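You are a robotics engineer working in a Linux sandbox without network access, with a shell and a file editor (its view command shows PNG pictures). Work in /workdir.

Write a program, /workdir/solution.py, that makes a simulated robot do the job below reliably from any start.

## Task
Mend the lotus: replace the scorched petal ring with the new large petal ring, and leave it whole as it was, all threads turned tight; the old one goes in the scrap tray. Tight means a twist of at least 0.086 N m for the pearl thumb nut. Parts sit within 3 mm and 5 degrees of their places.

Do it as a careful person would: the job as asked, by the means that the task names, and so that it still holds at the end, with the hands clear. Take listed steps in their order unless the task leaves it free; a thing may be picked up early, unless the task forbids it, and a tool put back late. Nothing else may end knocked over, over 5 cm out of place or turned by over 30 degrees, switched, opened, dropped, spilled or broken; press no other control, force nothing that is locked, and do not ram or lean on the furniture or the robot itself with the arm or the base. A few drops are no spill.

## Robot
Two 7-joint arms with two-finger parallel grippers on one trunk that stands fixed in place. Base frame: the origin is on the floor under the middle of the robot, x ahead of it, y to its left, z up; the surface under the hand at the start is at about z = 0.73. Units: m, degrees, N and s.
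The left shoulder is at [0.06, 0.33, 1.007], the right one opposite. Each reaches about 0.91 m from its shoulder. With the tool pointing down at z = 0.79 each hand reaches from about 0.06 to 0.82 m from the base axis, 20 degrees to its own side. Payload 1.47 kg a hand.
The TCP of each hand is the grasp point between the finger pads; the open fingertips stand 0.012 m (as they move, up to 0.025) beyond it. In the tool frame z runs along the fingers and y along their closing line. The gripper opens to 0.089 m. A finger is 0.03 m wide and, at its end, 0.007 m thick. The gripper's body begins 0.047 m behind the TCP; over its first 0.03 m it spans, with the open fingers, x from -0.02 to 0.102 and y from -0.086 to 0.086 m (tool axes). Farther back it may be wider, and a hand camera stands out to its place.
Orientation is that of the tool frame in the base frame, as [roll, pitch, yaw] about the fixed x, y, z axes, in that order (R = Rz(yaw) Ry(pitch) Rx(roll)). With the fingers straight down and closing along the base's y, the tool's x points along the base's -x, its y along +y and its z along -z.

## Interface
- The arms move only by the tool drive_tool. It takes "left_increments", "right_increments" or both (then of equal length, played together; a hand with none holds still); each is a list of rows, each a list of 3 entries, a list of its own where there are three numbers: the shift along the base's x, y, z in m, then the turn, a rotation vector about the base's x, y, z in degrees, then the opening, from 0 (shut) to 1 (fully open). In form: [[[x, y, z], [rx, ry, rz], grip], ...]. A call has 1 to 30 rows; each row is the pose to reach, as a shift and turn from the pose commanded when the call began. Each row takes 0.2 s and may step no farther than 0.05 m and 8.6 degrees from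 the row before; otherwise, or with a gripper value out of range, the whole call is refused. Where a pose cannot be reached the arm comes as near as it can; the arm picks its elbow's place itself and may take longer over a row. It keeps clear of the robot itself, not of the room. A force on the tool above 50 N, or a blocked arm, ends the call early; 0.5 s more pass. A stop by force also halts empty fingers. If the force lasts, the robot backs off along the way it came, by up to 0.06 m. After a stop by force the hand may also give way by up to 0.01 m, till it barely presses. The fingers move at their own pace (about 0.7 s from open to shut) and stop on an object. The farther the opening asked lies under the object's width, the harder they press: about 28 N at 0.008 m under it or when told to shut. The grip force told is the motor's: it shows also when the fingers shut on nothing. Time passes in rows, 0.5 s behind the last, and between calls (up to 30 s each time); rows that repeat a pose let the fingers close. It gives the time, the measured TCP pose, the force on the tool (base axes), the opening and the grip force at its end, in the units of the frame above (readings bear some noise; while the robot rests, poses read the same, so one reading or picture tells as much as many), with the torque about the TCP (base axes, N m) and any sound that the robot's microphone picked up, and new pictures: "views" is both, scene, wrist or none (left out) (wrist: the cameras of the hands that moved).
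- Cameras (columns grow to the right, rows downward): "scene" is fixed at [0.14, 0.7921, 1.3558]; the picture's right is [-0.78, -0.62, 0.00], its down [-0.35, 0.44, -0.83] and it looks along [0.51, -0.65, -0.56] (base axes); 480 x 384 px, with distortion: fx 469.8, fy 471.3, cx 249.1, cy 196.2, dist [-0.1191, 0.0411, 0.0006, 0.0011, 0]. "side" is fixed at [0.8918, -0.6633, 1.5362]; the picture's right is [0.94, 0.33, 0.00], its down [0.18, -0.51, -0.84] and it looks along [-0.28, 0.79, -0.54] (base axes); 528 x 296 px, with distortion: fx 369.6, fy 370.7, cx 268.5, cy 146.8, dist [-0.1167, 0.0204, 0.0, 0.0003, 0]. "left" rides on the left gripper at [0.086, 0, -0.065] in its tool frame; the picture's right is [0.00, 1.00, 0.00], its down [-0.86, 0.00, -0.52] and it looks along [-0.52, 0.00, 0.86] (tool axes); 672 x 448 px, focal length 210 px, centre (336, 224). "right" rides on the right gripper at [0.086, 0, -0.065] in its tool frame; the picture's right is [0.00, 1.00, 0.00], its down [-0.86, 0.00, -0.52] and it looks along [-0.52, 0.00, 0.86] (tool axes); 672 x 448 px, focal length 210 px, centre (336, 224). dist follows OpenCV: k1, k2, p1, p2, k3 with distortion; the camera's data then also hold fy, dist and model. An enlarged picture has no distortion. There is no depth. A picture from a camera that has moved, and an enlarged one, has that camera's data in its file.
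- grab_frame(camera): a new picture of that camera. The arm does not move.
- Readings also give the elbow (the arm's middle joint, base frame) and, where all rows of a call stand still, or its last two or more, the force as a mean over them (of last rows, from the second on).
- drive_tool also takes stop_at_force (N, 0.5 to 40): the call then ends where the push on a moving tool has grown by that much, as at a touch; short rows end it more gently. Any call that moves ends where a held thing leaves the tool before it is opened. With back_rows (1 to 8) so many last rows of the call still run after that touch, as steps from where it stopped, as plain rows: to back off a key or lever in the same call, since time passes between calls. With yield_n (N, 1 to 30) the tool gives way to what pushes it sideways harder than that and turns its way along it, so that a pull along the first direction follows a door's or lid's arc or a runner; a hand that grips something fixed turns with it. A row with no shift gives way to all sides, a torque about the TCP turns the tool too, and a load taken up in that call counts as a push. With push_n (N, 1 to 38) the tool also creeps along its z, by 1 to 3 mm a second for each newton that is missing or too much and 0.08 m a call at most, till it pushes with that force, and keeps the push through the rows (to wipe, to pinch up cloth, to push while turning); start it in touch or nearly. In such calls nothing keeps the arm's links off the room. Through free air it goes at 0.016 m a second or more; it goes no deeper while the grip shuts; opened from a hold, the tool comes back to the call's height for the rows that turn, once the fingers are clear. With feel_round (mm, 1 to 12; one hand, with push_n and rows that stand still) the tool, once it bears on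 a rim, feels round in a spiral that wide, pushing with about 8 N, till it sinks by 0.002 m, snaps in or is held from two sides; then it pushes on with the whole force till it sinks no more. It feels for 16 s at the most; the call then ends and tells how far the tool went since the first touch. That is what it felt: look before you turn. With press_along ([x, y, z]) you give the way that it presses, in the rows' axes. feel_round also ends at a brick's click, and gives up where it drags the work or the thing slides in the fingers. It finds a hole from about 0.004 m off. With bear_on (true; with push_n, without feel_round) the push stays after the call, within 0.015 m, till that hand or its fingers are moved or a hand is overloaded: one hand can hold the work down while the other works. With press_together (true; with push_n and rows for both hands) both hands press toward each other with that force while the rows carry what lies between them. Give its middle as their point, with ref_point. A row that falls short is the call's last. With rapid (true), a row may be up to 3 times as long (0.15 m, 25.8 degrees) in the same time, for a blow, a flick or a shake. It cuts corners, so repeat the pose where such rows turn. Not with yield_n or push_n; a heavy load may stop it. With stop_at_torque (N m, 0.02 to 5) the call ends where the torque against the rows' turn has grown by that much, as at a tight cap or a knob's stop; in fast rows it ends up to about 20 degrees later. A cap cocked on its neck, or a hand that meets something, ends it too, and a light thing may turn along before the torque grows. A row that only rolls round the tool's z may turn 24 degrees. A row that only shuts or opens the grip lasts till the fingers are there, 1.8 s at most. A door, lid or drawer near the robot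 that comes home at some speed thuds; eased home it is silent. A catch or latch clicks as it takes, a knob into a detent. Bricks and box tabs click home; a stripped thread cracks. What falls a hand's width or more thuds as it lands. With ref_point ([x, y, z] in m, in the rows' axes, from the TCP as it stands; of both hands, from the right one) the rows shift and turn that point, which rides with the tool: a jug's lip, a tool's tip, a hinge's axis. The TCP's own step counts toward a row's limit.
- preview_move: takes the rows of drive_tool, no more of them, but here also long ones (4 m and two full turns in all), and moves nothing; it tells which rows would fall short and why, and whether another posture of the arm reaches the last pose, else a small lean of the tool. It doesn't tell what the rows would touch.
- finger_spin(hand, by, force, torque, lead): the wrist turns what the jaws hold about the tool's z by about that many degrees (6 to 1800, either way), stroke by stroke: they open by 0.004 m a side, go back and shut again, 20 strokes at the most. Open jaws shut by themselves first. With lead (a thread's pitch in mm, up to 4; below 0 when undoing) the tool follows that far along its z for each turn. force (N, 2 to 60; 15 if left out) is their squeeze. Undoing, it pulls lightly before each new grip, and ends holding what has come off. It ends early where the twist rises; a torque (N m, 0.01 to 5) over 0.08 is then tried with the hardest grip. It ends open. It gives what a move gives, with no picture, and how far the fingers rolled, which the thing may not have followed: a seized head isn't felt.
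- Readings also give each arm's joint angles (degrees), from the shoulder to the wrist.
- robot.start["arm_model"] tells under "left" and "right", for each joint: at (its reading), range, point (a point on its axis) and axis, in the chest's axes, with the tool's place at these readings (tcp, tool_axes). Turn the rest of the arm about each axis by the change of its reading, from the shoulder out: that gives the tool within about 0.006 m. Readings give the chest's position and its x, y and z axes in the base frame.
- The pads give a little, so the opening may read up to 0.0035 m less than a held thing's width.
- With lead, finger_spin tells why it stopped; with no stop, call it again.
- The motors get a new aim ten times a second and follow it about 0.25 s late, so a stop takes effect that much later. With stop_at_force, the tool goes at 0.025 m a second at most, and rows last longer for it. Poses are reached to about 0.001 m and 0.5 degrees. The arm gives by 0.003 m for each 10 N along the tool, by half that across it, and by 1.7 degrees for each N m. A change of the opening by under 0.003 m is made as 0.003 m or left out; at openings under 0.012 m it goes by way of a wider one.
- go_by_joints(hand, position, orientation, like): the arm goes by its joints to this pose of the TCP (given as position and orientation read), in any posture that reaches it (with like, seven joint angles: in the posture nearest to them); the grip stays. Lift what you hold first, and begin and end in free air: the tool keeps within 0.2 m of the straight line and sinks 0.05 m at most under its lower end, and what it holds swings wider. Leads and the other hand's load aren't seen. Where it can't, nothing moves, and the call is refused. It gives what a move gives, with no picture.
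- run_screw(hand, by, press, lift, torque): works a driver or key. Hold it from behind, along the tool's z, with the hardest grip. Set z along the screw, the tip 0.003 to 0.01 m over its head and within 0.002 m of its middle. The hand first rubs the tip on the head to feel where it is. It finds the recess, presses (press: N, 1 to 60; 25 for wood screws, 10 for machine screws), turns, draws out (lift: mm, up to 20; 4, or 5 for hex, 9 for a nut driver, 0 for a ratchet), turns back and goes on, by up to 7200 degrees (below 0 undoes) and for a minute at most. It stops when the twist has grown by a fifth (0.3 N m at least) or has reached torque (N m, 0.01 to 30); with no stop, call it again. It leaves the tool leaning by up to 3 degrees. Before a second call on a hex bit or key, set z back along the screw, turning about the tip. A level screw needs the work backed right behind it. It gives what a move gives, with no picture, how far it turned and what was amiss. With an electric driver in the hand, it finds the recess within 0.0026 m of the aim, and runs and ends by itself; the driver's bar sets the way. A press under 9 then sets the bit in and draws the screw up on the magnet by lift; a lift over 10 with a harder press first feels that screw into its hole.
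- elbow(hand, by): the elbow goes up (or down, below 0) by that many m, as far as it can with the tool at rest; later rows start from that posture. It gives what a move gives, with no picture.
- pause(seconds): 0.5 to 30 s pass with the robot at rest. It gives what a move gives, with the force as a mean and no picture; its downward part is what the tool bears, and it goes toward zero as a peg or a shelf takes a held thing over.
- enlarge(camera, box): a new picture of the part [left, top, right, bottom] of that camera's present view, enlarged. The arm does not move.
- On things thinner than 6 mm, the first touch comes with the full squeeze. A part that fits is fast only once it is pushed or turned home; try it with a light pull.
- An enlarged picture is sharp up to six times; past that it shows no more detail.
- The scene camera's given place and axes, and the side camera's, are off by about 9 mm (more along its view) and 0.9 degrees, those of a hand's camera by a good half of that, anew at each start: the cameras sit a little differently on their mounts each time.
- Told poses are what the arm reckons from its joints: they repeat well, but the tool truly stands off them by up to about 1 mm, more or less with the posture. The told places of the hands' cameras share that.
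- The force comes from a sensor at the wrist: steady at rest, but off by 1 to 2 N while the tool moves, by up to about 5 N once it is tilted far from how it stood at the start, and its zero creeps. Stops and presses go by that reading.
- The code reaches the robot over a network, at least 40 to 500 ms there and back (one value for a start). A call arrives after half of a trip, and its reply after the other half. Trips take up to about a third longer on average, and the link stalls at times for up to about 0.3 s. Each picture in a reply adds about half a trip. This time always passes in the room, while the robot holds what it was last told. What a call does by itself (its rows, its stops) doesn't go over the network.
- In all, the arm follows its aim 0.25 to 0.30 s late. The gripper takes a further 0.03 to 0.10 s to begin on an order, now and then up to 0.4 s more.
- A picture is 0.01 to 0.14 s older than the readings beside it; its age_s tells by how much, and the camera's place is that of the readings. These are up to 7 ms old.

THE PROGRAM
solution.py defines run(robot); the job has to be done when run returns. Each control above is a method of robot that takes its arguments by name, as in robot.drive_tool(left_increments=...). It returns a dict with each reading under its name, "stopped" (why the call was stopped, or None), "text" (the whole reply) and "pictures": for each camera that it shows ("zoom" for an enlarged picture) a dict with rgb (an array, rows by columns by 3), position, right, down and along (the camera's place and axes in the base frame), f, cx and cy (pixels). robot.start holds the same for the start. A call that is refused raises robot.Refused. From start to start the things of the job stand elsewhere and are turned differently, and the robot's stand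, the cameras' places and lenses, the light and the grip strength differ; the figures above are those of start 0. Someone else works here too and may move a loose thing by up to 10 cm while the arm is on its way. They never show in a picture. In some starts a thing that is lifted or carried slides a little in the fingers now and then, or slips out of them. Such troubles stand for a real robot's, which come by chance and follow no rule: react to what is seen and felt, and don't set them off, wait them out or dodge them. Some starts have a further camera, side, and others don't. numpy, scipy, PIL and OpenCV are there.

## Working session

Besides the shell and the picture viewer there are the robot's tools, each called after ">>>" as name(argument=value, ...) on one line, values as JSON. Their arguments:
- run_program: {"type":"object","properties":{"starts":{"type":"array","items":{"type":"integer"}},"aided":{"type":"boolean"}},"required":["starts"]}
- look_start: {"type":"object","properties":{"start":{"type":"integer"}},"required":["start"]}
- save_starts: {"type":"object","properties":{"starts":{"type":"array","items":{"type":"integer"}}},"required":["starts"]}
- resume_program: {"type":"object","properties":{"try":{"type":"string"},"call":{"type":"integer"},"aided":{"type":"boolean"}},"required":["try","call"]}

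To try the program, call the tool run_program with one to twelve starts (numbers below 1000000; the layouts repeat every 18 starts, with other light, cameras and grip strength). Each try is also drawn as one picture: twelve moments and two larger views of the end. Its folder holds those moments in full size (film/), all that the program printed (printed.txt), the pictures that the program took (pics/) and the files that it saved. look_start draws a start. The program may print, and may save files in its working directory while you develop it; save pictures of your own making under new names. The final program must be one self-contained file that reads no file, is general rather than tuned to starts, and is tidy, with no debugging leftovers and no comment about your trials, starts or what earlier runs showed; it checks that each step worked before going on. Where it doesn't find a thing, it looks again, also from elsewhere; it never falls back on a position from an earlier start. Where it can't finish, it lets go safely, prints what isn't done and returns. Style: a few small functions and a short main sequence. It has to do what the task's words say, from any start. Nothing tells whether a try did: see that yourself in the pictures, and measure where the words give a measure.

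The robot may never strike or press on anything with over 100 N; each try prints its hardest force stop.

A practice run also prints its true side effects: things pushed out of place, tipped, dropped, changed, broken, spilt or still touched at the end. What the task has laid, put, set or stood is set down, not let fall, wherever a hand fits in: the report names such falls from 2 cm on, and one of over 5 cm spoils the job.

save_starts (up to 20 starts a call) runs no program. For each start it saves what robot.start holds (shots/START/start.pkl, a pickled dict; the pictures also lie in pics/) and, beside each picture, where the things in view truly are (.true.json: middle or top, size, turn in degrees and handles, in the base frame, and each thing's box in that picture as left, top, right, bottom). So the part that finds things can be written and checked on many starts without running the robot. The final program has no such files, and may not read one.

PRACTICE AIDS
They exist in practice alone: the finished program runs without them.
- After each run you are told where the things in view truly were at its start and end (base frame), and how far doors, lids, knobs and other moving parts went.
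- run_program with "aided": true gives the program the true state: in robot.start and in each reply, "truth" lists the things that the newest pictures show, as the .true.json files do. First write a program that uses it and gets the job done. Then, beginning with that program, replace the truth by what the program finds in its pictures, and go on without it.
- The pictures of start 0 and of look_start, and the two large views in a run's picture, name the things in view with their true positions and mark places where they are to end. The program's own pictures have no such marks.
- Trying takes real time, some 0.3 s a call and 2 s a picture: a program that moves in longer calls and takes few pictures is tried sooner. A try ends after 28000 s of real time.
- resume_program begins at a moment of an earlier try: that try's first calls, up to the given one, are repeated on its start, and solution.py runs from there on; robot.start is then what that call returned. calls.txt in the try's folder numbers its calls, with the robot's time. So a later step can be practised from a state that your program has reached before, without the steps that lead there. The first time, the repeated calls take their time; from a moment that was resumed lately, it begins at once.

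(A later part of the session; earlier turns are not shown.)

>>> run_program(starts=[0,3,5,7], aided=true)

```text
start 0: the program ran to its end; ended at 487 s after 302 calls; force stops 0; side effects: none; picture: runs/006_start0/film.png
truly, at the start (base frame, m): large petal ring middle [0.645, 0.502, 0.739], turned -42.0 degrees; silver petal ring middle [0.598, 0.18, 0.804], turned -67.0 degrees; small petal ring middle [0.598, 0.18, 0.813], turned -90.0 degrees; gilt stamen crown middle [0.598, 0.18, 0.822], turned -67.0 degrees; jade seed pod middle [0.598, 0.18, 0.831], turned -90.0 degrees; pearl thumb nut middle [0.598, 0.18, 0.851], turned -90.0 degrees; scorched petal ring middle [0.598, 0.18, 0.795], turned -90.0 degrees; scrap dish top [0.71, 0.109, 0.734], turned -99.0 degrees; long roller middle [0.575, -0.141, 0.761], turned -180.0 degrees; short roller middle [0.647, -0.13, 0.761], turned -180.0 degrees; roller rest middle [0.61, -0.14, 0.746], turned -90.0 degrees; index card middle [0.21, 0.72, 0.926], turned 0.0 degrees; scrap tray middle [0.71, 0.109, 0.742], turned -99.0 degrees; bronze bearing middle [0.733, -0.07, 0.739], turned -90.0 degrees
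truly, at the end (base frame, m): large petal ring middle [0.645, 0.502, 0.739], turned -42.0 degrees; silver petal ring middle [0.499, 0.436, 0.739], turned -10.0 degrees; small petal ring middle [0.598, 0.18, 0.804], turned -97.0 degrees; gilt stamen crown middle [0.598, 0.18, 0.813], turned -61.0 degrees; jade seed pod middle [0.598, 0.18, 0.822], turned -85.0 degrees; pearl thumb nut middle [0.598, 0.18, 0.851], turned 93.0 degrees; scorched petal ring middle [0.598, 0.18, 0.795], turned -84.0 degrees; scrap dish top [0.71, 0.109, 0.734], turned -99.0 degrees; scrap tray middle [0.71, 0.109, 0.742], turned -99.0 degrees; lotus leaflet middle [0.907, 0.22, 0.863], turned -84.0 degrees; bronze bearing middle [0.733, -0.07, 0.739], turned -90.0 degrees; long roller middle [0.575, -0.141, 0.761], turned -180.0 degrees; short roller middle [0.647, -0.13, 0.761], turned -180.0 degrees; roller rest middle [0.61, -0.14, 0.746], turned -90.0 degrees; bronze bearing middle [0.801, -0.07, 0.739], turned -90.0 degrees; white nylon saddle middle [0.733, -0.14, 0.749], turned -90.0 degrees
, 0.18, 0.855] -110.0 0 [0.844, 0.866]
turn t=415.3 [0.5975 0.1793 0.8714] [179.9 0.0 -157.8] [-2.8 -1.0 1.5] [0.17 0.09 0.02] 0.0187 27.3
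back t=420.1 [0.5977 0.1796 0.8704] [-180.0 0.3 124.4] [-2.0 -2.1 0.1] [0.11 0.06 0.01] 0.0187 27.9
    jade seed pod [0.598, 0.18, 0.822] -85.0 0 [0.813, 0.831]
    pearl thumb nut [0.598, 0.18, 0.854] -32.0 0 [0.843, 0.865]
turn t=423.3 [0.5981 0.1796 0.8697] [-180.0 0.0 -157.4] [-3.0 -2.2 0.4] [0.12 0.04 0.01] 0.0187 28.4
back t=427.6 [0.5984 0.1794 0.8702] [-179.9 0.1 124.5] [-2.6 -2.0 0.3] [0.13 0.06 -0.01] 0.0184 27.6
    jade seed pod [0.598, 0.18, 0.822] -85.0 0 [0.813, 0.831]
    pearl thumb nut [0.598, 0.18, 0.854] 48.0 0 [0.843, 0.864]
turn t=431.3 [0.5984 0.1798 0.8694] [-179.9 0.0 -157.6] [-2.5 -1.8 0.4] [0.07 0.03 0.01] 0.0184 27.9
back t=435.8 [0.5982 0.1795 0.87] [-179.9 0.2 124.5] [-1.5 -2.9 0.3] [0.11 0.06 0.01] 0.0187 28.2
    jade seed pod [0.598, 0.18, 0.822] -85.0 0 [0.813, 0.831]
    pearl thumb nut [0.598, 0.18, 0.853] 125.0 0 [0.842, 0.864]
turn t=439.1 [0.5983 0.1797 0.8693] [-179.8 0.1 -157.4] [-2.3 -2.4 0.3] [0.1 -0.01 0.01] 0.0187 28.2
back t=443.4 [0.5979 0.1797 0.8686] [-179.8 -0.1 124.7] [-2.2 -1.4 0.4] [0.05 0.1 0.01] 0.0184 26.8
    jade seed pod [0.598, 0.18, 0.822] -85.0 0 [0.813, 0.831]
    pearl thumb nut [0.598, 0.18, 0.852] -157.0 0 [0.841, 0.863]
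t=471.6 [0.5981 0.1795 0.8676] [179.9 -0.4 -117.6] [0.0 -0.6 -0.4] [0.11 0.02 0.0] 0.0288 0.0 STOP the twist at the wrist rose to the torque asked for ['fingers rolled: 445.0', 'strokes: 4']
    large petal ring [0.645, 0.502, 0.739] -42.0 0 [0.73, 0.749]
    silver petal ring [0.499, 0.436, 0.739] -10.0 0 [0.73, 0.749]
    small petal ring [0.598, 0.18, 0.804] -97.0 0 [0.795, 0.814]
    gilt stamen crown [0.598, 0.18, 0.813] -61.0 0 [0.804, 0.822]
    jade seed pod [0.598, 0.18, 0.822] -85.0 0 [0.813, 0.831]
    pearl thumb nut [0.598, 0.18, 0.851] 95.0 0 [0.84, 0.862]
    scorched petal ring [0.598, 0.18, 0.795] -84.0 0 [0.786, 0.805]
    bronze bearing [0.801, -0.07, 0.739] -90.0 0 [0.73, 0.748]
grip t=473.4 [0.5981 0.1795 0.8676] [179.9 -0.4 -117.6] [-0.1 -0.6 -0.1] [0.09 0.01 0.0] 0.0187 29.1
  tw -0.5 -117.9 [0.11 0.04 0.09]
  tw -0.5 -118.5 [0.12 0.04 0.1 ]
  tw -0.5 -118.9 [0.14 0.05 0.09]
  tw -0.5 -119.5 [0.15 0.03 0.08]
  tw -0.5 -120.0 [0.16 0.1  0.05]
  tw -0.5 -120.3 [0.14 0.04 0.09]
  tw -0.5 -121.0 [ 0.14 -0.01  0.08]
  tw -0.5 -121.3 [ 0.11 -0.01  0.08]
  tw -0.5 -121.9 [0.1  0.03 0.1 ]
  tw -0.5 -122.6 [0.12 0.01 0.08]

start 3: the program ran to its end; ended at 515 s after 304 calls; force stops 0; side effects: none; picture: runs/006_start3/film.png
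truly, at the start (base frame, m): large petal ring middle [0.68, 0.299, 0.741], turned -130.0 degrees; silver petal ring middle [0.648, 0.13, 0.804], turned -67.0 degrees; small petal ring middle [0.648, 0.13, 0.813], turned -90.0 degrees; gilt stamen crown middle [0.648, 0.13, 0.822], turned -67.0 degrees; jade seed pod middle [0.648, 0.13, 0.831], turned -90.0 degrees; pearl thumb nut middle [0.648, 0.13, 0.851], turned -90.0 degrees; scorched petal ring middle [0.648, 0.13, 0.795], turned -90.0 degrees; scrap dish top [0.767, 0.104, 0.734], turned 148.0 degrees; long roller middle [0.625, -0.191, 0.761], turned -180.0 degrees
truly, at the end (base frame, m): large petal ring middle [0.68, 0.299, 0.741], turned -130.0 degrees; silver petal ring middle [0.648, 0.13, 0.804], turned -70.0 degrees; small petal ring middle [0.648, 0.13, 0.813], turned -93.0 degrees; gilt stamen crown middle [0.648, 0.13, 0.822], turned -74.0 degrees; jade seed pod middle [0.648, 0.13, 0.831], turned -91.0 degrees; pearl thumb nut middle [0.648, 0.13, 0.851], turned 10.0 degrees; scorched petal ring middle [0.648, 0.13, 0.795], turned -90.0 degrees; scrap dish top [0.767, 0.104, 0.734], turned 148.0 degrees; scrap tray middle [0.767, 0.104, 0.742], turned 148.0 degrees; bronze bearing middle [0.783, -0.12, 0.739], turned -90.0 degrees; lotus leaflet middle [0.975, 0.17, 0.863], turned -90.0 degrees; long roller middle [0.625, -0.191, 0.761], turned -180.0 degrees; short roller middle [0.697, -0.18, 0.761], turned -180.0 degrees; roller rest middle [0.66, -0.19, 0.746], turned -90.0 degrees; bronze bearing middle [0.851, -0.12, 0.739], turned -90.0 degrees; white nylon saddle middle [0.783, -0.19, 0.749], turned -90.0 degrees
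.855] -119.0 0 [0.844, 0.866]
turn t=434.0 [0.6482 0.1299 0.87] [-179.6 -0.1 -157.6] [-0.8 -0.4 0.0] [0.09 -0.07 0.01] 0.0189 28.1
back t=438.4 [0.6482 0.1293 0.8703] [-179.8 -0.1 124.6] [-0.8 -1.0 0.3] [0.05 -0.06 0.01] 0.0185 26.9
    jade seed pod [0.648, 0.13, 0.831] -88.0 0 [0.822, 0.84]
    pearl thumb nut [0.648, 0.13, 0.855] -41.0 0 [0.844, 0.865]
turn t=441.7 [0.6487 0.1302 0.8697] [-179.8 -0.3 -157.8] [-0.4 0.4 0.1] [0.08 -0.08 -0.01] 0.0185 26.8
back t=446.1 [0.6484 0.1294 0.8698] [-179.7 -0.1 124.5] [-0.4 -0.3 0.2] [0.01 -0.04 0.01] 0.0189 27.8
    jade seed pod [0.648, 0.13, 0.831] -88.0 0 [0.822, 0.84]
    pearl thumb nut [0.648, 0.13, 0.854] 37.0 0 [0.843, 0.865]
turn t=449.5 [0.6483 0.1301 0.8688] [-179.7 -0.1 -157.8] [-1.7 0.7 0.1] [0.02 -0.1 0.0] 0.0189 27.6
back t=453.9 [0.6481 0.1298 0.8688] [-179.7 0.0 124.3] [0.5 -0.3 0.0] [0.0 -0.09 0.01] 0.0189 27.4
    jade seed pod [0.648, 0.13, 0.831] -88.0 0 [0.822, 0.84]
    pearl thumb nut [0.648, 0.13, 0.853] 116.0 0 [0.842, 0.864]
turn t=457.2 [0.6481 0.1302 0.8682] [-179.6 0.0 -157.4] [-1.1 0.5 0.2] [-0.01 -0.11 -0.02] 0.0189 27.4
back t=461.6 [0.6483 0.1299 0.8686] [-179.6 -0.2 124.6] [0.6 0.0 0.0] [0.04 -0.07 -0.01] 0.0189 28.1
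    jade seed pod [0.648, 0.13, 0.831] -88.0 0 [0.822, 0.84]
    pearl thumb nut [0.648, 0.13, 0.852] -166.0 0 [0.841, 0.863]
t=498.2 [0.6474 0.1302 0.8674] [179.8 0.0 -1.7] [-0.7 -0.3 0.1] [0.03 -0.12 -0.02] 0.0289 0.1 STOP the twist at the wrist rose to the torque asked for ['fingers rolled: 541.0', 'strokes: 5']
    large petal ring [0.68, 0.299, 0.741] -130.0 0 [0.732, 0.751]
    silver petal ring [0.648, 0.13, 0.804] -68.0 0 [0.795, 0.814]
    small petal ring [0.648, 0.13, 0.813] -91.0 0 [0.804, 0.823]
    gilt stamen crown [0.648, 0.13, 0.822] -72.0 0 [0.813, 0.831]
    jade seed pod [0.648, 0.13, 0.831] -88.0 0 [0.822, 0.84]
    pearl thumb nut [0.648, 0.13, 0.851] 13.0 0 [0.84, 0.862]
    scorched petal ring [0.648, 0.13, 0.795] -89.0 0 [0.786, 0.805]
    bronze bearing [0.851, -0.12, 0.739] -90.0 0 [0.73, 0.748]
grip t=500.2 [0.6474 0.1301 0.8674] [179.8 0.0 -1.7] [-0.5 -0.5 0.3] [-0.04 -0.07 -0.02] 0.0185 28.0
  tw -0.5 -2.1 [ 0.06 -0.11  0.02]
  tw -0.5 -2.5 [ 0.06 -0.13  0.07]
  tw -0.5 -2.9 [ 0.02 -0.09  0.09]
  tw -0.5 -3.4 [ 0.03 -0.1   0.06]
  tw -0.5 -3.8 [-0.03 -0.06  0.04]
  tw -0.5 -4.4 [-0.01 -0.06  0.09]
  tw -0.5 -4.9 [-0.08 -0.04  0.09]
  tw -0.5 -5.3 [ 0.13 -0.08  0.01]
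  tw -0.5 -5.9 [ 0.12 -0.08  0.12]
  tw -0.5 -6.4 [ 0.07 -0.12 -0.01]

start 5: the program ran to its end; ended at 433 s after 306 calls; force stops 0; side effects: none; picture: runs/006_start5/film.png
truly, at the start (base frame, m): large petal ring middle [0.622, 0.213, 0.741], turned -22.0 degrees; silver petal ring middle [0.648, 0.08, 0.804], turned -67.0 degrees; small petal ring middle [0.648, 0.08, 0.813], turned -90.0 degrees; gilt stamen crown middle [0.648, 0.08, 0.822], turned -67.0 degrees; jade seed pod middle [0.648, 0.08, 0.831], turned -90.0 degrees; pearl thumb nut middle [0.648, 0.08, 0.851], turned -90.0 degrees; scorched petal ring middle [0.648, 0.08, 0.795], turned -90.0 degrees; scrap dish top [0.694, -0.072, 0.734], turned -94.0 degrees; long roller middle [0.625, -0.241, 0.761], turned -180.0 degrees; roller rest middle [0.66, -0.24, 0.746], turned -90.0 degrees; short roller middle [0.697, -0.23, 0.761], turned -180.0 degrees; scrap tray middle [0.694, -0.072, 0.742], turned -94.0 degrees
truly, at the end (base frame, m): large petal ring middle [0.622, 0.213, 0.741], turned -22.0 degrees; silver petal ring middle [0.648, 0.08, 0.804], turned -67.0 degrees; small petal ring middle [0.648, 0.08, 0.813], turned -90.0 degrees; gilt stamen crown middle [0.648, 0.08, 0.822], turned -67.0 degrees; jade seed pod middle [0.523, 0.196, 0.739], turned -88.0 degrees; pearl thumb nut middle [0.364, -0.067, 0.74], turned 127.0 degrees; scorched petal ring middle [0.648, 0.08, 0.795], turned -89.0 degrees; scrap dish top [0.694, -0.072, 0.734], turned -94.0 degrees; scrap tray middle [0.694, -0.072, 0.742], turned -94.0 degrees; lotus leaflet middle [0.932, 0.193, 0.863], turned -91.0 degrees; bronze bearing middle [0.783, -0.17, 0.739], turned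 -90.0 degrees; long roller middle [0.625, -0.241, 0.761], turned -180.0 degrees; short roller middle [0.697, -0.23, 0.761], turned -180.0 degrees; roller rest middle [0.66, -0.24, 0.746], turned -90.0 degrees; bronze bearing middle [0.851, -0.17, 0.739], turned -90.0 degrees; white nylon saddle middle [0.783, -0.24, 0.749], turned -90.0 degrees
0.067, 0.74] 127.0 90 [0.727, 0.752]
turn t=380.6 [0.6479 0.0801 0.8714] [-179.9 0.1 -157.7] [0.2 0.1 0.0] [-0.02 0.02 0.02] 0.0109 0.0
back t=384.9 [0.6481 0.0798 0.8721] [-179.9 0.2 124.5] [0.1 -0.1 0.0] [0.0 0.02 0.0] 0.0081 0.0
    jade seed pod [0.523, 0.196, 0.739] -88.0 0 [0.73, 0.748]
    pearl thumb nut [0.364, -0.067, 0.74] 127.0 90 [0.727, 0.752]
turn t=387.9 [0.6474 0.0801 0.8708] [180.0 0.1 -158.1] [-0.4 0.1 -0.1] [-0.01 -0.05 0.01] 0.0109 0.0
back t=392.1 [0.6479 0.0801 0.8711] [-179.9 0.2 124.5] [0.2 0.0 0.2] [-0.01 0.03 0.01] 0.0081 0.0
    jade seed pod [0.523, 0.196, 0.739] -88.0 0 [0.73, 0.748]
    pearl thumb nut [0.364, -0.067, 0.74] 127.0 90 [0.727, 0.752]
turn t=395.2 [0.6484 0.0801 0.8706] [-180.0 0.0 -157.8] [0.1 0.0 0.1] [-0.03 0.0 0.02] 0.0109 0.1
back t=399.4 [0.6484 0.0803 0.8705] [179.8 -0.2 124.6] [-0.1 0.2 -0.1] [-0.04 -0.01 0.02] 0.0081 0.1
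    jade seed pod [0.523, 0.196, 0.739] -88.0 0 [0.73, 0.748]
    pearl thumb nut [0.364, -0.067, 0.74] 127.0 90 [0.727, 0.752]
turn t=403.0 [0.6477 0.0804 0.8697] [-179.9 0.3 -157.6] [0.0 0.1 0.1] [-0.03 0.01 0.01] 0.0109 0.0
back t=407.3 [0.6479 0.0804 0.8697] [180.0 -0.1 124.2] [0.2 0.0 -0.2] [-0.01 0.03 0.01] 0.0081 0.2
    jade seed pod [0.523, 0.196, 0.739] -88.0 0 [0.73, 0.748]
    pearl thumb nut [0.364, -0.067, 0.74] 127.0 90 [0.727, 0.752]
t=419.5 [0.6477 0.0796 0.8708] [179.9 -0.1 104.6] [-0.1 0.1 0.3] [-0.02 -0.01 0.01] 0.012 0.1 STOP the twist at the wrist rose to the torque asked for ['fingers rolled: 15.0', 'strokes: 2']
    large petal ring [0.622, 0.213, 0.741] -22.0 0 [0.732, 0.751]
    silver petal ring [0.648, 0.08, 0.804] -67.0 0 [0.795, 0.814]
    small petal ring [0.648, 0.08, 0.813] -90.0 0 [0.804, 0.823]
    gilt stamen crown [0.648, 0.08, 0.822] -67.0 0 [0.813, 0.831]
    jade seed pod [0.523, 0.196, 0.739] -88.0 0 [0.73, 0.748]
    pearl thumb nut [0.364, -0.067, 0.74] 127.0 90 [0.727, 0.752]
    scorched petal ring [0.648, 0.08, 0.795] -89.0 0 [0.786, 0.805]
    bronze bearing [0.851, -0.17, 0.739] -90.0 0 [0.73, 0.748]
grip t=420.8 [0.6477 0.0796 0.8707] [179.9 -0.1 104.6] [0.0 0.1 0.1] [-0.03 0.01 0.01] 0.0081 0.0
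  tw -0.5 104.1 [-0.03 -0.02  0.01]
  tw -0.5 103.6 [0.   0.   0.02]
  tw -0.5 103.1 [0.01 0.   0.02]
  tw -0.5 102.6 [0.   0.02 0.01]
  tw -0.5 102.1 [-0.03  0.03  0.02]
  tw -0.5 101.6 [-0.03  0.03  0.01]
  tw -0.5 101.1 [-0.07  0.03  0.02]
  tw -0.5 100.6 [-0.08  0.01  0.01]
  tw -0.5 100.1 [-0.05  0.04  0.01]
  tw -0.5 99.6 [-0.03  0.04  0.02]

start 7: the program ran to its end; ended at 460 s after 300 calls; force stops 0; side effects: none; picture: runs/006_start7/film.png
truly, at the start (base frame, m): large petal ring middle [0.524, 0.281, 0.741], turned 83.0 degrees; silver petal ring middle [0.548, 0.13, 0.804], turned -67.0 degrees; small petal ring middle [0.548, 0.13, 0.813], turned -90.0 degrees; gilt stamen crown middle [0.548, 0.13, 0.822], turned -67.0 degrees; jade seed pod middle [0.548, 0.13, 0.831], turned -90.0 degrees; pearl thumb nut middle [0.548, 0.13, 0.851], turned -90.0 degrees; scorched petal ring middle [0.548, 0.13, 0.795], turned -90.0 degrees; scrap dish top [0.495, -0.004, 0.734], turned -54.0 degrees; scrap tray middle [0.495, -0.004, 0.742], turned -54.0 degrees; long roller middle [0.525, -0.191, 0.761], turned -180.0 degrees; short roller middle [0.597, -0.18, 0.761], turned -180.0 degrees; roller rest middle [0.56, -0.19, 0.746], turned -90.0 degrees
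truly, at the end (base frame, m): large petal ring middle [0.524, 0.281, 0.741], turned 83.0 degrees; silver petal ring middle [0.547, 0.129, 0.805], turned -67.0 degrees; small petal ring middle [0.54, 0.117, 0.819], turned -43.0 degrees; gilt stamen crown middle [0.548, 0.131, 0.817], turned -27.0 degrees; jade seed pod middle [0.548, 0.13, 0.828], turned -81.0 degrees; pearl thumb nut middle [0.548, 0.13, 0.851], turned 84.0 degrees; scorched petal ring middle [0.548, 0.13, 0.795], turned -89.0 degrees; scrap dish top [0.495, -0.004, 0.734], turned -54.0 degrees; scrap tray middle [0.495, -0.004, 0.742], turned -54.0 degrees; lotus leaflet middle [0.868, 0.191, 0.863], turned -91.0 degrees; bronze bearing middle [0.683, -0.12, 0.739], turned -90.0 degrees; long roller middle [0.525, -0.191, 0.761], turned -180.0 degrees; short roller middle [0.597, -0.18, 0.761], turned -180.0 degrees; roller rest middle [0.56, -0.19, 0.746], turned -90.0 degrees; bronze bearing middle [0.751, -0.12, 0.739], turned -90.0 degrees; white nylon saddle middle [0.683, -0.19, 0.749], turned -90.0 degrees
13 0.871] [179.7 0.0 -158.0] [-0.8 -0.4 -0.2] [0.06 -0.06 -0.01] 0.0184 27.9
back t=395.2 [0.5478 0.1297 0.8715] [179.9 0.1 124.3] [-1.2 -1.4 -0.2] [-0.01 -0.06 0.01] 0.0187 28.1
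    jade seed pod [0.548, 0.13, 0.828] -81.0 4 [0.818, 0.837]
    pearl thumb nut [0.548, 0.13, 0.855] -115.0 0 [0.844, 0.866]
turn t=398.4 [0.5479 0.1299 0.8706] [179.7 0.1 -157.9] [-0.6 -0.6 0.0] [0.01 -0.03 0.01] 0.0187 28.3
back t=402.7 [0.5479 0.1295 0.8707] [-180.0 0.0 124.4] [-1.2 -1.2 -0.1] [0.01 -0.02 0.0] 0.0184 26.8
    jade seed pod [0.548, 0.13, 0.828] -81.0 4 [0.818, 0.837]
    pearl thumb nut [0.548, 0.13, 0.854] -37.0 0 [0.843, 0.865]
turn t=406.3 [0.5483 0.1299 0.87] [179.8 -0.1 -157.8] [-1.2 -0.2 -0.2] [0.04 -0.11 -0.01] 0.0184 27.0
back t=410.8 [0.5482 0.1294 0.8704] [-180.0 -0.1 124.5] [-2.8 -1.6 1.0] [0.01 -0.03 -0.01] 0.0187 28.4
    jade seed pod [0.548, 0.13, 0.828] -81.0 4 [0.818, 0.837]
    pearl thumb nut [0.548, 0.13, 0.854] 40.0 0 [0.843, 0.864]
turn t=414.1 [0.5484 0.13 0.8697] [179.8 0.0 -157.8] [-1.4 0.3 -0.2] [0.01 -0.1 0.0] 0.0187 28.0
back t=418.4 [0.548 0.1298 0.8699] [180.0 0.0 124.1] [-2.4 -0.2 0.7] [-0.05 0.0 0.01] 0.0187 27.7
    jade seed pod [0.548, 0.13, 0.828] -81.0 4 [0.818, 0.837]
    pearl thumb nut [0.548, 0.13, 0.853] 118.0 0 [0.842, 0.864]
turn t=421.5 [0.548 0.1298 0.869] [179.9 0.1 -157.9] [-1.2 -0.5 -0.3] [0.02 -0.11 0.0] 0.0187 28.3
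back t=425.8 [0.548 0.1295 0.869] [179.9 0.1 124.2] [-1.7 0.0 -0.2] [-0.04 -0.08 0.0] 0.0184 27.9
    jade seed pod [0.548, 0.13, 0.828] -81.0 4 [0.818, 0.837]
    pearl thumb nut [0.548, 0.13, 0.852] -164.0 0 [0.841, 0.863]
t=453.2 [0.5476 0.1297 0.8673] [-179.9 0.3 -116.4] [-0.6 0.2 -0.1] [-0.04 -0.05 -0.01] 0.0288 0.1 STOP the twist at the wrist rose to the torque asked for ['fingers rolled: 446.0', 'strokes: 4']
    large petal ring [0.524, 0.281, 0.741] 83.0 0 [0.732, 0.751]
    silver petal ring [0.547, 0.129, 0.805] -67.0 9 [0.791, 0.82]
    small petal ring [0.54, 0.117, 0.819] -43.0 71 [0.792, 0.846]
    gilt stamen crown [0.548, 0.131, 0.817] -27.0 6 [0.806, 0.828]
    jade seed pod [0.548, 0.13, 0.828] -81.0 4 [0.818, 0.837]
    pearl thumb nut [0.548, 0.13, 0.851] 84.0 0 [0.84, 0.862]
    scorched petal ring [0.548, 0.13, 0.795] -89.0 0 [0.786, 0.805]
    bronze bearing [0.751, -0.12, 0.739] -90.0 0 [0.73, 0.748]
grip t=455.1 [0.5476 0.1297 0.8673] [-179.8 0.3 -116.4] [-0.9 0.1 -0.3] [-0.04 -0.08 0.03] 0.0187 28.5
  tw -0.5 -116.5 [-0.07 -0.1   0.19]
  tw -0.5 -116.6 [-0.04 -0.08  0.21]
```

```bash
cd /workdir; ls runs; cat runs/006_start3/printed.txt | cut -c1-220
```

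```text
002_start0
003_start0
004_start0
005_start1
005_start3
006_start0
006_start3
006_start5
006_start7
t=4.0 [0.4204 0.2003 1.0501] [179.9 0.1 -157.5] [0.3 -0.1 0.2] [0.02 0.04 -0.01] 0.0888 0.0 j=[  22  -19   -2  122   -1   76 -137]
t=19.1 [0.6475 0.1298 0.921] [180.0 0.1 -157.6] [0.0 0.0 0.1] [0.0 -0.01 0.0] 0.04 0.1 j=[  20   32   -2   81    1   67 -139]
step (0, 0, 0) [-0.4 -0.3 -1.5] [ 1.800e+02  1.000e-01 -1.576e+02] [  20.4   31.7   -2.1   81.3    1.1   66.9 -139.4]
step (0.3, 0, 0) [1.  0.6 0. ] [ 1.800e+02  1.000e-01 -1.576e+02] [  20.3   31.9   -2.1   81.1    1.2   67.1 -139.4]
step (0.3, 0, 0) [ 0.  -1.  -0.1] [ 1.800e+02  1.000e-01 -1.576e+02] [  20.4   32.    -2.1   80.8    1.1   67.1 -139.4]
step (-0.3, 0, 0) [0.2 0.  0.1] [ 1.800e+02  1.000e-01 -1.576e+02] [  20.4   32.    -2.1   80.8    1.1   67.1 -139.4]
step (-0.3, 0, 0) [-0.7  0.2  0.4] [-1.799e+02  1.000e-01 -1.576e+02] [  20.4   31.8   -2.1   81.2    1.1   67.  -139.4]
step (-0.3, 0, 0) [ 0.2 -0.1 -0.5] [ 1.800e+02  1.000e-01 -1.576e+02] [  20.4   31.9   -2.1   81.     1.1   67.  -139.4]
step (0, 0.3, 0) [-0.1  1.2  0.1] [ 1.800e+02  1.000e-01 -1.576e+02] [  20.3   31.7   -2.1   81.3    1.1   66.9 -139.4]
step (0, 0.3, 0) [-0.1 -0.1 -0.1] [ 1.800e+02  1.000e-01 -1.576e+02] [  20.3   31.7   -2.1   81.3    1.1   67.  -139.4]
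step (0, -0.3, 0) [0. 0. 0.] [ 1.800e+02  1.000e-01 -1.576e+02] [  20.3   31.7   -2.1   81.3    1.1   67.  -139.4]
step (0, -0.3, 0) [0. 0. 0.] [ 1.800e+02  1.000e-01 -1.576e+02] [  20.3   31.7   -2.1   81.3    1.1   67.  -139.4]
step (0, 0, -1) [ 0.4 -1.  -1.2] [ 1.800e+02  1.000e-01 -1.576e+02] [  20.4   32.    -2.    81.1    1.1   66.9 -139.4]
step (0, 0, -1) [-0.4  0.9 -0.7] [ 1.800e+02  1.000e-01 -1.576e+02] [  20.3   31.8   -2.    81.4    1.1   66.7 -139.4]
step (0, 0, 1) [-0.2  0.   1.2] [ 1.800e+02  1.000e-01 -1.576e+02] [  20.3   31.8   -2.    81.3    1.1   66.9 -139.4]
step (0, 0, 1) [ 0.2 -0.2  1. ] [ 1.800e+02  1.000e-01 -1.576e+02] [  20.3   31.7   -2.    81.2    1.1   67.  -139.4]
step (0, 0, -10) [-0.8 -0.7 -9.8] [ 1.800e+02  1.000e-01 -1.576e+02] [  20.3   32.1   -1.9   82.4    1.1   65.5 -139.3]
step (0, 0, 0) [ 0.1  0.  -0.2] [ 1.800e+02  1.000e-01 -1.576e+02] [  20.3   32.1   -1.9   82.4    1.1   65.5 -139.3]
(2, [-0.2, 0.0, -0.5], 0.57) t=41.2 [0.6478 0.13 0.8673] [180.0 0.1 -157.6] [0.3 0.0 0.0] [-0.01 0.03 -0.01] 0.04 0.0 j=[  20   35   -1   86    1   60 -139]
grip t=43.0 [0.6479 0.13 0.8675] [180.0 0.1 -157.6] [1.3 -0.4 0.2] [0.02 0.09 -0.06] 0.0189 27.3
  tw -0.5 -158.0 [0.03 0.03 0.03]
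  tw -0.5 -158.5 [-0.11 -0.04  0.02]
  tw -0.5 -159.0 [0.   0.03 0.03]
  tw -0.5 -159.5 [0.05 0.03 0.02]
  tw 0.5 -159.1 [-0.08 -0.05 -0.09]
  tw 0.5 -158.7 [-0.02  0.04 -0.06]
  tw 0.5 -158.2 [-0.09  0.05 -0.04]
  tw 0.5 -157.8 [ 0.01  0.07 -0.06]
  tw 0.5 -157.4 [-0.06 -0.03 -0.04]
  tw 0.5 -156.6 [-0.1   0.03 -0.06]
  tw 1 -155.7 [-0.04  0.07 -0.07]
  tw 1 -154.7 [-0.02 -0.02 -0.07]
  tw 1 -153.8 [-0.06  0.02 -0.07]
  tw 2 -151.7 [-0.09  0.   -0.03]
  tw 2 -149.7 [-0.11 -0.06 -0.05]
turn t=64.8 [0.6481 0.1298 0.8684] [180.0 0.3 132.3] [1.5 -0.1 -6.8] [-0.06 -0.03 0.01] 0.0189 27.2
back t=69.4 [0.6484 0.1298 0.8681] [179.8 0.4 -149.6] [0.8 0.3 0.0] [-0.08 0.01 -0.02] 0.0189 27.8
turn t=73.0 [0.6484 0.1294 0.8689] [179.9 0.0 132.6] [2.8 -0.6 -5.6] [-0.08 -0.05 -0.01] 0.0189 27.7
back t=77.6 [0.648 0.1296 0.8688] [-180.0 0.4 -149.7] [-0.5 -1.2 0.1] [0.01 0.0 -0.02] 0.0189 27.6
turn t=81.2 [0.6479 0.1299 0.8695] [179.9 0.0 132.3] [2.3 -0.1 -6.2] [-0.1 0.0 0.0] 0.0189 28.0
back t=85.8 [0.6477 0.1298 0.8696] [179.9 0.5 -149.4] [0.8 -1.0 0.5] [-0.07 -0.02 -0.02] 0.0185 27.3
turn t=89.5 [0.6479 0.1299 0.8705] [179.9 0.4 132.2] [1.6 -0.3 -6.5] [-0.03 -0.07 0.0] 0.0185 26.7
back t=94.1 [0.6483 0.1298 0.8709] [179.9 0.4 -149.9] [0.8 0.0 0.9] [0.0 -0.03 -0.03] 0.0189 28.3
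turn t=97.7 [0.6483 0.1297 0.8717] [179.7 0.3 132.4] [1.1 -0.1 -4.1] [-0.02 -0.1 0.01] 0.0189 27.7
back t=102.3 [0.648 0.1296 0.8705] [179.9 0.2 -149.5] [0.6 0.0 0.0] [-0.01 0.04 -0.02] 0.0189 26.8
turn t=105.9 [0.6479 0.1298 0.8716] [-179.9 0.2 132.4] [1.6 0.0 -7.0] [0.02 -0.05 0.0] 0.0189 27.3
back t=110.4 [0.6475 0.1295 0.8713] [179.8 0.4 -149.6] [1.1 -1.3 0.0] [-0.03 0.01 -0.02] 0.0189 27.9
turn t=114.0 [0.6475 0.1301 0.8719] [179.7 0.4 132.3] [1.3 -0.2 -6.8] [0.01 -0.07 0.01] 0.0189 27.5
back t=118.9 [0.6477 0.1297 0.8715] [179.8 0.3 -149.7] [0.4 0.4 0.0] [-0.04 0.01 -0.02] 0.0189 28.0
turn t=122.5 [0.6479 0.1296 0.8753] [179.8 0.4 132.4] [0.4 0.3 -0.5] [-0.05 0.05 -0.01] 0.0189 27.9
    pearl thumb nut [0.518, 0.19, 0.75] 86.0 0 [0.739, 0.761]
put t=134.0 [0.5171 0.1899 0.7565] [-179.7 0.1 -157.5] [0.2 -0.1 0.3] [0.01 0.0 -0.01] 0.0189 28.2 j=[  19   22   -2  127    2   30 -142] STOP row 6 : the force on the tool changed by as much
    pearl thumb nut [0.517, 0.19, 0.741] 86.0 0 [0.73, 0.752]
pod (2, [-0.6, -0.1, 0.4], 0.57) t=145.3 [0.6474 0.1299 0.8582] [179.9 -0.3 -157.4] [0.2 0.0 -0.1] [0.0 0.03 -0.01] 0.0307 0.1 j=[  20   35   -2   86    1   59 -139]
grip t=147.4 [0.6474 0.1299 0.8583] [179.9 -0.3 -157.4] [0.2 0.0 0.1] [0.01 0.02 -0.01] 0.02 27.5
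    jade seed pod [0.449, 0.19, 0.746] -89.0 1 [0.737, 0.755]
put t=155.4 [0.4485 0.1898 0.7664] [179.9 0.2 -157.4] [0.3 0.0 -0.1] [-0.01 0.04 -0.01] 0.02 28.1 j=[  19   12    1  141   -1   27 -137] STOP row 6 : the force on the tool changed by as much
    jade seed pod [0.449, 0.19, 0.739] -89.0 0 [0.73, 0.748]
crown (1, [0.1, 0.1, -0.2], 0.14) t=165.0 [0.6481 0.1301 0.8492] [179.9 0.1 -157.5] [0.4 0.0 -0.1] [0.01 0.05 -0.01] 0.0411 0.1 j=[  17   36    2   86   -2   58 -138]
grip t=166.6 [0.6482 0.1302 0.8494] [-179.6 0.1 -157.5] [0.2 0.2 1.9] [0.0 0.08 0.0] 0.0292 27.5
    gilt stamen crown [0.518, 0.25, 0.747] -67.0 1 [0.737, 0.756]
put t=174.3 [0.5178 0.2501 0.7665] [179.9 -0.1 -157.5] [-0.2 0.1 0.3] [-0.02 0.0 -0.01] 0.0292 27.4 j=[  10   19    0  130    0   31 -148] STOP row 6 : the force on the tool changed by as much
    gilt stamen crown [0.518, 0.25, 0.739] -67.0 0 [0.73, 0.748]
small (2, [-0.7, 0.1, -0.0], 0.42) t=186.0 [0.6473 0.1301 0.8399] [179.8 -0.2 -157.5] [0.2 -0.1 0.0] [0.02 0.0 -0.01] 0.0481 0.1 j=[  16   37    4   87   -3   57 -137]
grip t=187.8 [0.6475 0.1302 0.8402] [179.8 -0.2 -157.5] [-0.2 0.3 2.4] [0.0 0.03 -0.01] 0.0352 26.4
    small petal ring [0.449, 0.25, 0.748] -90.0 1 [0.738, 0.758]
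put t=195.8 [0.4473 0.2502 0.7661] [179.9 -0.1 -157.5] [-0.4 0.3 1.8] [-0.03 0.06 -0.01] 0.0352 27.6 j=[  10   10    2  144   -1   26 -145] STOP row 6 : the force on the tool changed by as much
    small petal ring [0.448, 0.25, 0.739] -90.0 0 [0.73, 0.749]
silver (2, [-0.1, 0.4, -0.2], 0.1) t=207.3 [0.6479 0.1304 0.8299] [-179.9 0.0 -135.1] [0.4 0.1 0.4] [-0.03 0.05 -0.01] 0.0573 0.0 j=[  16   37    4   88   -3   55 -115]
grip t=209.4 [0.6477 0.1302 0.8308] [-179.9 0.0 -134.6] [0.3 0.1 0.4] [-0.01 0.05 -0.01] 0.0448 27.4
    silver petal ring [0.518, 0.31, 0.747] -68.0 0 [0.737, 0.757]
put t=217.8 [0.5176 0.3099 0.7655] [-179.8 -0.1 -135.0] [0.2 -0.1 0.4] [0.01 0.03 0.0] 0.0448 26.9 j=[   4   18   -2  131    2   30 -134] STOP row 6 : the force on the tool changed by as much
    silver petal ring [0.517, 0.31, 0.739] -68.0 0 [0.73, 0.749]
scorched (2, [0.1, 0.5, 0.5], 0.47) t=231.3 [0.6481 0.1305 0.8169] [179.7 0.3 -157.8] [0.0 -0.1 0.2] [0.01 0.01 -0.01] 0.0655 0.1 j=[  15   38    5   88   -4   54 -136]
grip t=233.2 [0.6482 0.1304 0.817] [-179.7 0.3 -157.7] [0.3 -0.2 0.0] [0.01 0.04 -0.01] 0.0544 27.6
    scorched petal ring [0.447, 0.311, 0.746] -89.0 0 [0.737, 0.756]
put t=241.8 [0.4484 0.3099 0.7611] [179.8 0.0 -157.2] [0.0 -0.2 0.7] [0.01 0.02 -0.01] 0.0544 27.5 j=[   1   10    2  146   -1   25 -154] STOP row 6 : the force on the tool changed by as much
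    scorched petal ring [0.448, 0.31, 0.739] -89.0 0 [0.73, 0.749]
scorched (2, [-0.1, 0.3, 0.7], 0.41)
hover (2, [-0.1, 0.3, -0.1], 0.58) t=260.8 [0.6499 0.1303 0.8833] [-179.8 -0.3 -157.6] [0.1 -0.1 0.0] [0.02 0.01 -0.01] 0.0544 27.7
    scorched petal ring [0.649, 0.13, 0.862] -90.0 1 [0.852, 0.872]
   in t=262.7 [0.6495 0.1306 0.8805] [-179.9 0.0 -157.6] [-0.4 0.2 -0.2] [-0.03 -0.06 -0.01] 0.0544 27.2
   in t=263.8 [0.6501 0.1294 0.8782] [-179.9 0.2 -157.6] [-0.6 0.0 0.7] [0.03 -0.02 -0.01] 0.0544 27.4
   in t=265.3 [0.6498 0.1296 0.8777] [-179.9 0.1 -157.6] [-0.8 0.3 0.3] [0.0 -0.04 0.0] 0.0544 27.0 STOP row 2 : the force on the tool changed by as much
seat t=275.0 [0.6483 0.1301 0.8169] [-179.9 -0.3 -157.1] [-0.1 -0.2 0.5] [0.03 -0.02 0.0] 0.0544 27.2 STOP row 18 : the force on the tool changed by as muc
    scorched petal ring [0.648, 0.13, 0.796] -89.0 1 [0.786, 0.805]
silver (2, [-0.3, 0.0, 0.2], 0.37)
hover (2, [0.7, -0.1, 0.1], 0.28) t=296.9 [0.6487 0.1299 0.8882] [179.7 0.5 -135.2] [-0.3 -0.1 -0.1] [0.01 -0.05 -0.01] 0.0448 26.8
    silver petal ring [0.648, 0.13, 0.862] -68.0 1 [0.852, 0.872]
   in t=298.8 [0.647 0.1301 0.8854] [179.7 0.4 -135.2] [-0.3 -0.2 0.0] [0.02 -0.04 0.0] 0.0448 27.0
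   in t=299.9 [0.6482 0.1301 0.8819] [179.7 0.4 -135.2] [-0.2 -0.3 0.2] [0.04 -0.03 -0.01] 0.0448 26.9
   in t=301.1 [0.6488 0.1292 0.8793] [179.7 0.4 -135.2] [-0.2 0.0 0.0] [0.0 -0.04 0.0] 0.0448 27.5
   in t=302.3 [0.6479 0.13 0.8755] [179.7 0.4 -135.2] [0.1 -0.1 -0.1] [0.0 0.01 -0.01] 0.0448 27.3
   in t=303.5 [0.6479 0.1303 0.8738] [179.7 0.4 -135.2] [-0.3 -0.3 0.2] [-0.02 -0.04 -0.01] 0.0448 27.8
seat t=307.0 [0.6488 0.1297 0.8304] [179.7 0.4 -135.2] [-0.3 0.0 1.0] [0.02 -0.03 -0.01] 0.0448 27.6 STOP row 12 : the force on the tool changed by as muc
    silver petal ring [0.648, 0.13, 0.805] -68.0 1 [0.795, 0.814]
small (2, [0.1, 0.1, -0.3], 0.1)
hover (2, [0.7, 0.0, -0.8], 0.44) t=326.7 [0.6472 0.13 0.8881] [179.8 -0.4 -157.2] [-0.1 -0.1 -0.2] [0.01 0.0 0.0] 0.0352 26.8
    small petal ring [0.646, 0.13, 0.862] -90.0 0 [0.852, 0.872]
   in t=328.6 [0.6462 0.1296 0.8861] [179.8 -0.4 -157.3] [-0.3 0.1 -0.1] [-0.01 -0.04 -0.01] 0.0352 27.8
   in t=329.8 [0.646 0.1304 0.8832] [179.8 -0.4 -157.3] [-0.1 -0.4 0.3] [0.03 -0.03 -0.02] 0.0352 27.3
   in t=331.0 [0.6477 0.13 0.8822] [179.9 -0.2 -157.2] [0.9 0.6 2.9] [0.02 -0.11 -0.02] 0.0352 27.5
   in t=332.4 [0.6475 0.1302 0.8759] [-179.9 0.0 -157.2] [4.5 -0.6 1.4] [-0.01 -0.14 0.01] 0.0352 28.0
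   in t=333.6 [0.6474 0.1302 0.8754] [-179.9 0.1 -157.2] [5.5 -0.2 2.1] [-0.01 -0.18 -0.01] 0.0352 26.4
seat t=334.9 [0.6472 0.1301 0.8728] [-179.8 0.1 -157.2] [0.3 0.0 0.0] [0.01 -0.06 -0.02] 0.0352 27.5 STOP row 3 : the force on the tool changed by as much
    small petal ring [0.647, 0.13, 0.847] -90.0 4 [0.836, 0.858]
crown (2, [0.1, 0.2, 0.1], 0.44)
hover (2, [0.4, -0.6, -1.0], 0.5) t=355.2 [0.6484 0.1304 0.8884] [-179.9 0.2 -157.5] [-0.3 -0.1 0.0] [0.0 -0.03 -0.02] 0.0292 27.3
    gilt stamen crown [0.648, 0.13, 0.861] -67.0 0 [0.852, 0.87]
   in t=357.0 [0.6478 0.1313 0.8873] [-179.9 0.2 -157.5] [-0.2 -0.1 0.0] [0.0 -0.02 -0.01] 0.0292 27.4
   in t=358.2 [0.648 0.131 0.8832] [-179.9 0.2 -157.5] [-0.3 -0.2 0.1] [0.02 -0.05 -0.01] 0.0292 27.6
   in t=359.4 [0.6479 0.1307 0.8796] [-179.8 0.2 -157.5] [-0.2 -0.6 -0.2] [-0.01 -0.03 -0.01] 0.0292 27.6
   in t=360.6 [0.6482 0.1307 0.8779] [-179.8 0.2 -157.5] [-0.3 -0.5 0.4] [0.01 -0.04 0.0] 0.0292 27.7
   in t=361.8 [0.6478 0.1307 0.8749] [-179.7 0.2 -157.6] [0.1 -2.2 0.6] [-0.03 -0.02 0.01] 0.0292 27.3
seat t=363.1 [0.6476 0.1305 0.8738] [-179.8 0.2 -157.5] [0.3 -1.5 -0.4] [-0.09 -0.03 -0.02] 0.0292 27.6 STOP row 3 : the force on the tool changed by as much
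    gilt stamen crown [0.648, 0.131, 0.846] -67.0 1 [0.837, 0.856]
pod (2, [-0.3, -0.6, -0.7], 0.41)
hover (2, [0.3, -0.1, 0.6], 0.22) t=381.9 [0.6493 0.1299 0.8894] [-179.9 0.1 -157.2] [-0.5 -0.2 -0.2] [0.01 -0.08 -0.01] 0.02 28.2
    jade seed pod [0.65, 0.13, 0.862] -89.0 0 [0.853, 0.871]
   in t=383.7 [0.6493 0.1297 0.8853] [-179.9 0.1 -157.2] [-0.4 -0.3 -0.1] [0.03 -0.06 -0.01] 0.02 27.9
   in t=384.9 [0.6492 0.1296 0.8832] [-179.9 0.0 -157.2] [-0.3 -0.3 0.0] [0.03 -0.04 -0.01] 0.02 27.5
   in t=386.1 [0.6485 0.1298 0.8819] [-179.9 0.0 -157.2] [-1.6 -0.2 3.1] [0.02 -0.01 0.0] 0.02 27.9
   in t=387.5 [0.6483 0.1299 0.875] [-179.9 -0.1 -157.2] [-2.9 -1.2 1.2] [-0.03 0.02 0.0] 0.02 28.2
   in t=388.5 [0.6485 0.1298 0.8737] [-180.0 -0.2 -157.3] [-4.2 -1.0 2.0] [0.0 0.09 -0.01] 0.02 27.9
seat t=389.8 [0.6488 0.1303 0.8733] [180.0 -0.2 -157.2] [-0.6 0.0 -0.1] [-0.01 -0.08 0.0] 0.02 27.5 STOP row 2 : the force on the tool changed by as much
    jade seed pod [0.649, 0.13, 0.847] -86.0 10 [0.836, 0.858]
nut (2, [0.4, -1.2, -0.3], 0.36)
hover (2, [0.2, 0.0, -0.8], 0.37) t=408.7 [0.6482 0.13 0.88] [-179.6 -0.2 -157.3] [-0.3 -0.2 -0.2] [0.03 -0.04 -0.01] 0.0189 28.2
    pearl thumb nut [0.648, 0.13, 0.865] 87.0 1 [0.854, 0.876]
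seat t=411.1 [0.648 0.1301 0.8721] [-179.6 -0.2 -157.3] [-0.8 0.0 0.2] [0.05 -0.06 0.01] 0.0189 28.1 STOP row 4 : the force on the tool changed by as much
    pearl thumb nut [0.648, 0.13, 0.857] 85.0 0 [0.846, 0.868]
ccw t=414.9 [0.6486 0.1292 0.8712] [-179.7 0.0 124.7] [-0.6 0.4 -1.0] [-0.07 -0.07 0.0] 0.0189 27.8
turn t=418.1 [0.6491 0.1303 0.8699] [-179.8 -0.3 -157.5] [1.8 1.0 -5.3] [0.08 -0.2 0.02] 0.0189 27.5
back t=422.9 [0.648 0.1302 0.8715] [-179.8 0.0 124.5] [-0.4 0.8 -0.1] [0.06 -0.04 0.01] 0.0189 27.6
    jade seed pod [0.648, 0.13, 0.831] -88.0 0 [0.822, 0.84]
    pearl thumb nut [0.648, 0.13, 0.856] 163.0 0 [0.845, 0.867]
turn t=426.2 [0.6478 0.1296 0.8709] [-179.9 -0.2 -157.7] [-0.6 0.2 -0.1] [0.07 -0.07 -0.02] 0.0189 28.5
back t=430.6 [0.6481 0.1296 0.8708] [-179.7 0.0 124.4] [0.4 -0.4 0.1] [0.03 -0.04 0.01] 0.0189 27.8
    jade seed pod [0.648, 0.13, 0.831] -88.0 0 [0.822, 0.84]
    pearl thumb nut [0.648, 0.13, 0.855] -119.0 0 [0.844, 0.866]
turn t=434.0 [0.6482 0.1299 0.87] [-179.6 -0.1 -157.6] [-0.8 -0.4 0.0] [0.09 -0.07 0.01] 0.0189 28.1
back t=438.4 [0.6482 0.1293 0.8703] [-179.8 -0.1 124.6] [-0.8 -1.0 0.3] [0.05 -0.06 0.01] 0.0185 26.9
    jade seed pod [0.648, 0.13, 0.831] -88.0 0 [0.822, 0.84]
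    pearl thumb nut [0.648, 0.13, 0.855] -41.0 0 [0.844, 0.865]
turn t=441.7 [0.6487 0.1302 0.8697] [-179.8 -0.3 -157.8] [-0.4 0.4 0.1] [0.08 -0.08 -0.01] 0.0185 26.8
back t=446.1 [0.6484 0.1294 0.8698] [-179.7 -0.1 124.5] [-0.4 -0.3 0.2] [0.01 -0.04 0.01] 0.0189 27.8
    jade seed pod [0.648, 0.13, 0.831] -88.0 0 [0.822, 0.84]
    pearl thumb nut [0.648, 0.13, 0.854] 37.0 0 [0.843, 0.865]
turn t=449.5 [0.6483 0.1301 0.8688] [-179.7 -0.1 -157.8] [-1.7 0.7 0.1] [0.02 -0.1 0.0] 0.0189 27.6
back t=453.9 [0.6481 0.1298 0.8688] [-179.7 0.0 124.3] [0.5 -0.3 0.0] [0.0 -0.09 0.01] 0.0189 27.4
    jade seed pod [0.648, 0.13, 0.831] -88.0 0 [0.822, 0.84]
    pearl thumb nut [0.648, 0.13, 0.853] 116.0 0 [0.842, 0.864]
turn t=457.2 [0.6481 0.1302 0.8682] [-179.6 0.0 -157.4] [-1.1 0.5 0.2] [-0.01 -0.11 -0.02] 0.0189 27.4
back t=461.6 [0.6483 0.1299 0.8686] [-179.6 -0.2 124.6] [0.6 0.0 0.0] [0.04 -0.07 -0.01] 0.0189 28.1
    jade seed pod [0.648, 0.13, 0.831] -88.0 0 [0.822, 0.84]
    pearl thumb nut [0.648, 0.13, 0.852] -166.0 0 [0.841, 0.863]
t=498.2 [0.6474 0.1302 0.8674] [179.8 0.0 -1.7] [-0.7 -0.3 0.1] [0.03 -0.12 -0.02] 0.0289 0.1 STOP the twist at the wrist rose to the torque asked for ['fingers rolled: 541.0', 'strokes: 5']
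    large petal ring [0.68, 0.299, 0.741] -130.0 0 [0.732, 0.751]
    silver petal ring [0.648, 0.13, 0.804] -68.0 0 [0.795, 0.814]
    small petal ring [0.648, 0.13, 0.813] -91.0 0 [0.804, 0.823]
    gilt stamen crown [0.648, 0.13, 0.822] -72.0 0 [0.813, 0.831]
    jade seed pod [0.648, 0.13, 0.831] -88.0 0 [0.822, 0.84]
    pearl thumb nut [0.648, 0.13, 0.851] 13.0 0 [0.84, 0.862]
    scorched petal ring [0.648, 0.13, 0.795] -89.0 0 [0.786, 0.805]
    bronze bearing [0.851, -0.12, 0.739] -90.0 0 [0.73, 0.748]
grip t=500.2 [0.6474 0.1301 0.8674] [179.8 0.0 -1.7] [-0.5 -0.5 0.3] [-0.04 -0.07 -0.02] 0.0185 28.0
  tw -0.5 -2.1 [ 0.06 -0.11  0.02]
  tw -0.5 -2.5 [ 0.06 -0.13  0.07]
  tw -0.5 -2.9 [ 0.02 -0.09  0.09]
  tw -0.5 -3.4 [ 0.03 -0.1   0.06]
  tw -0.5 -3.8 [-0.03 -0.06  0.04]
  tw -0.5 -4.4 [-0.01 -0.06  0.09]
  tw -0.5 -4.9 [-0.08 -0.04  0.09]
  tw -0.5 -5.3 [ 0.13 -0.08  0.01]
  tw -0.5 -5.9 [ 0.12 -0.08  0.12]
  tw -0.5 -6.4 [ 0.07 -0.12 -0.01]
```

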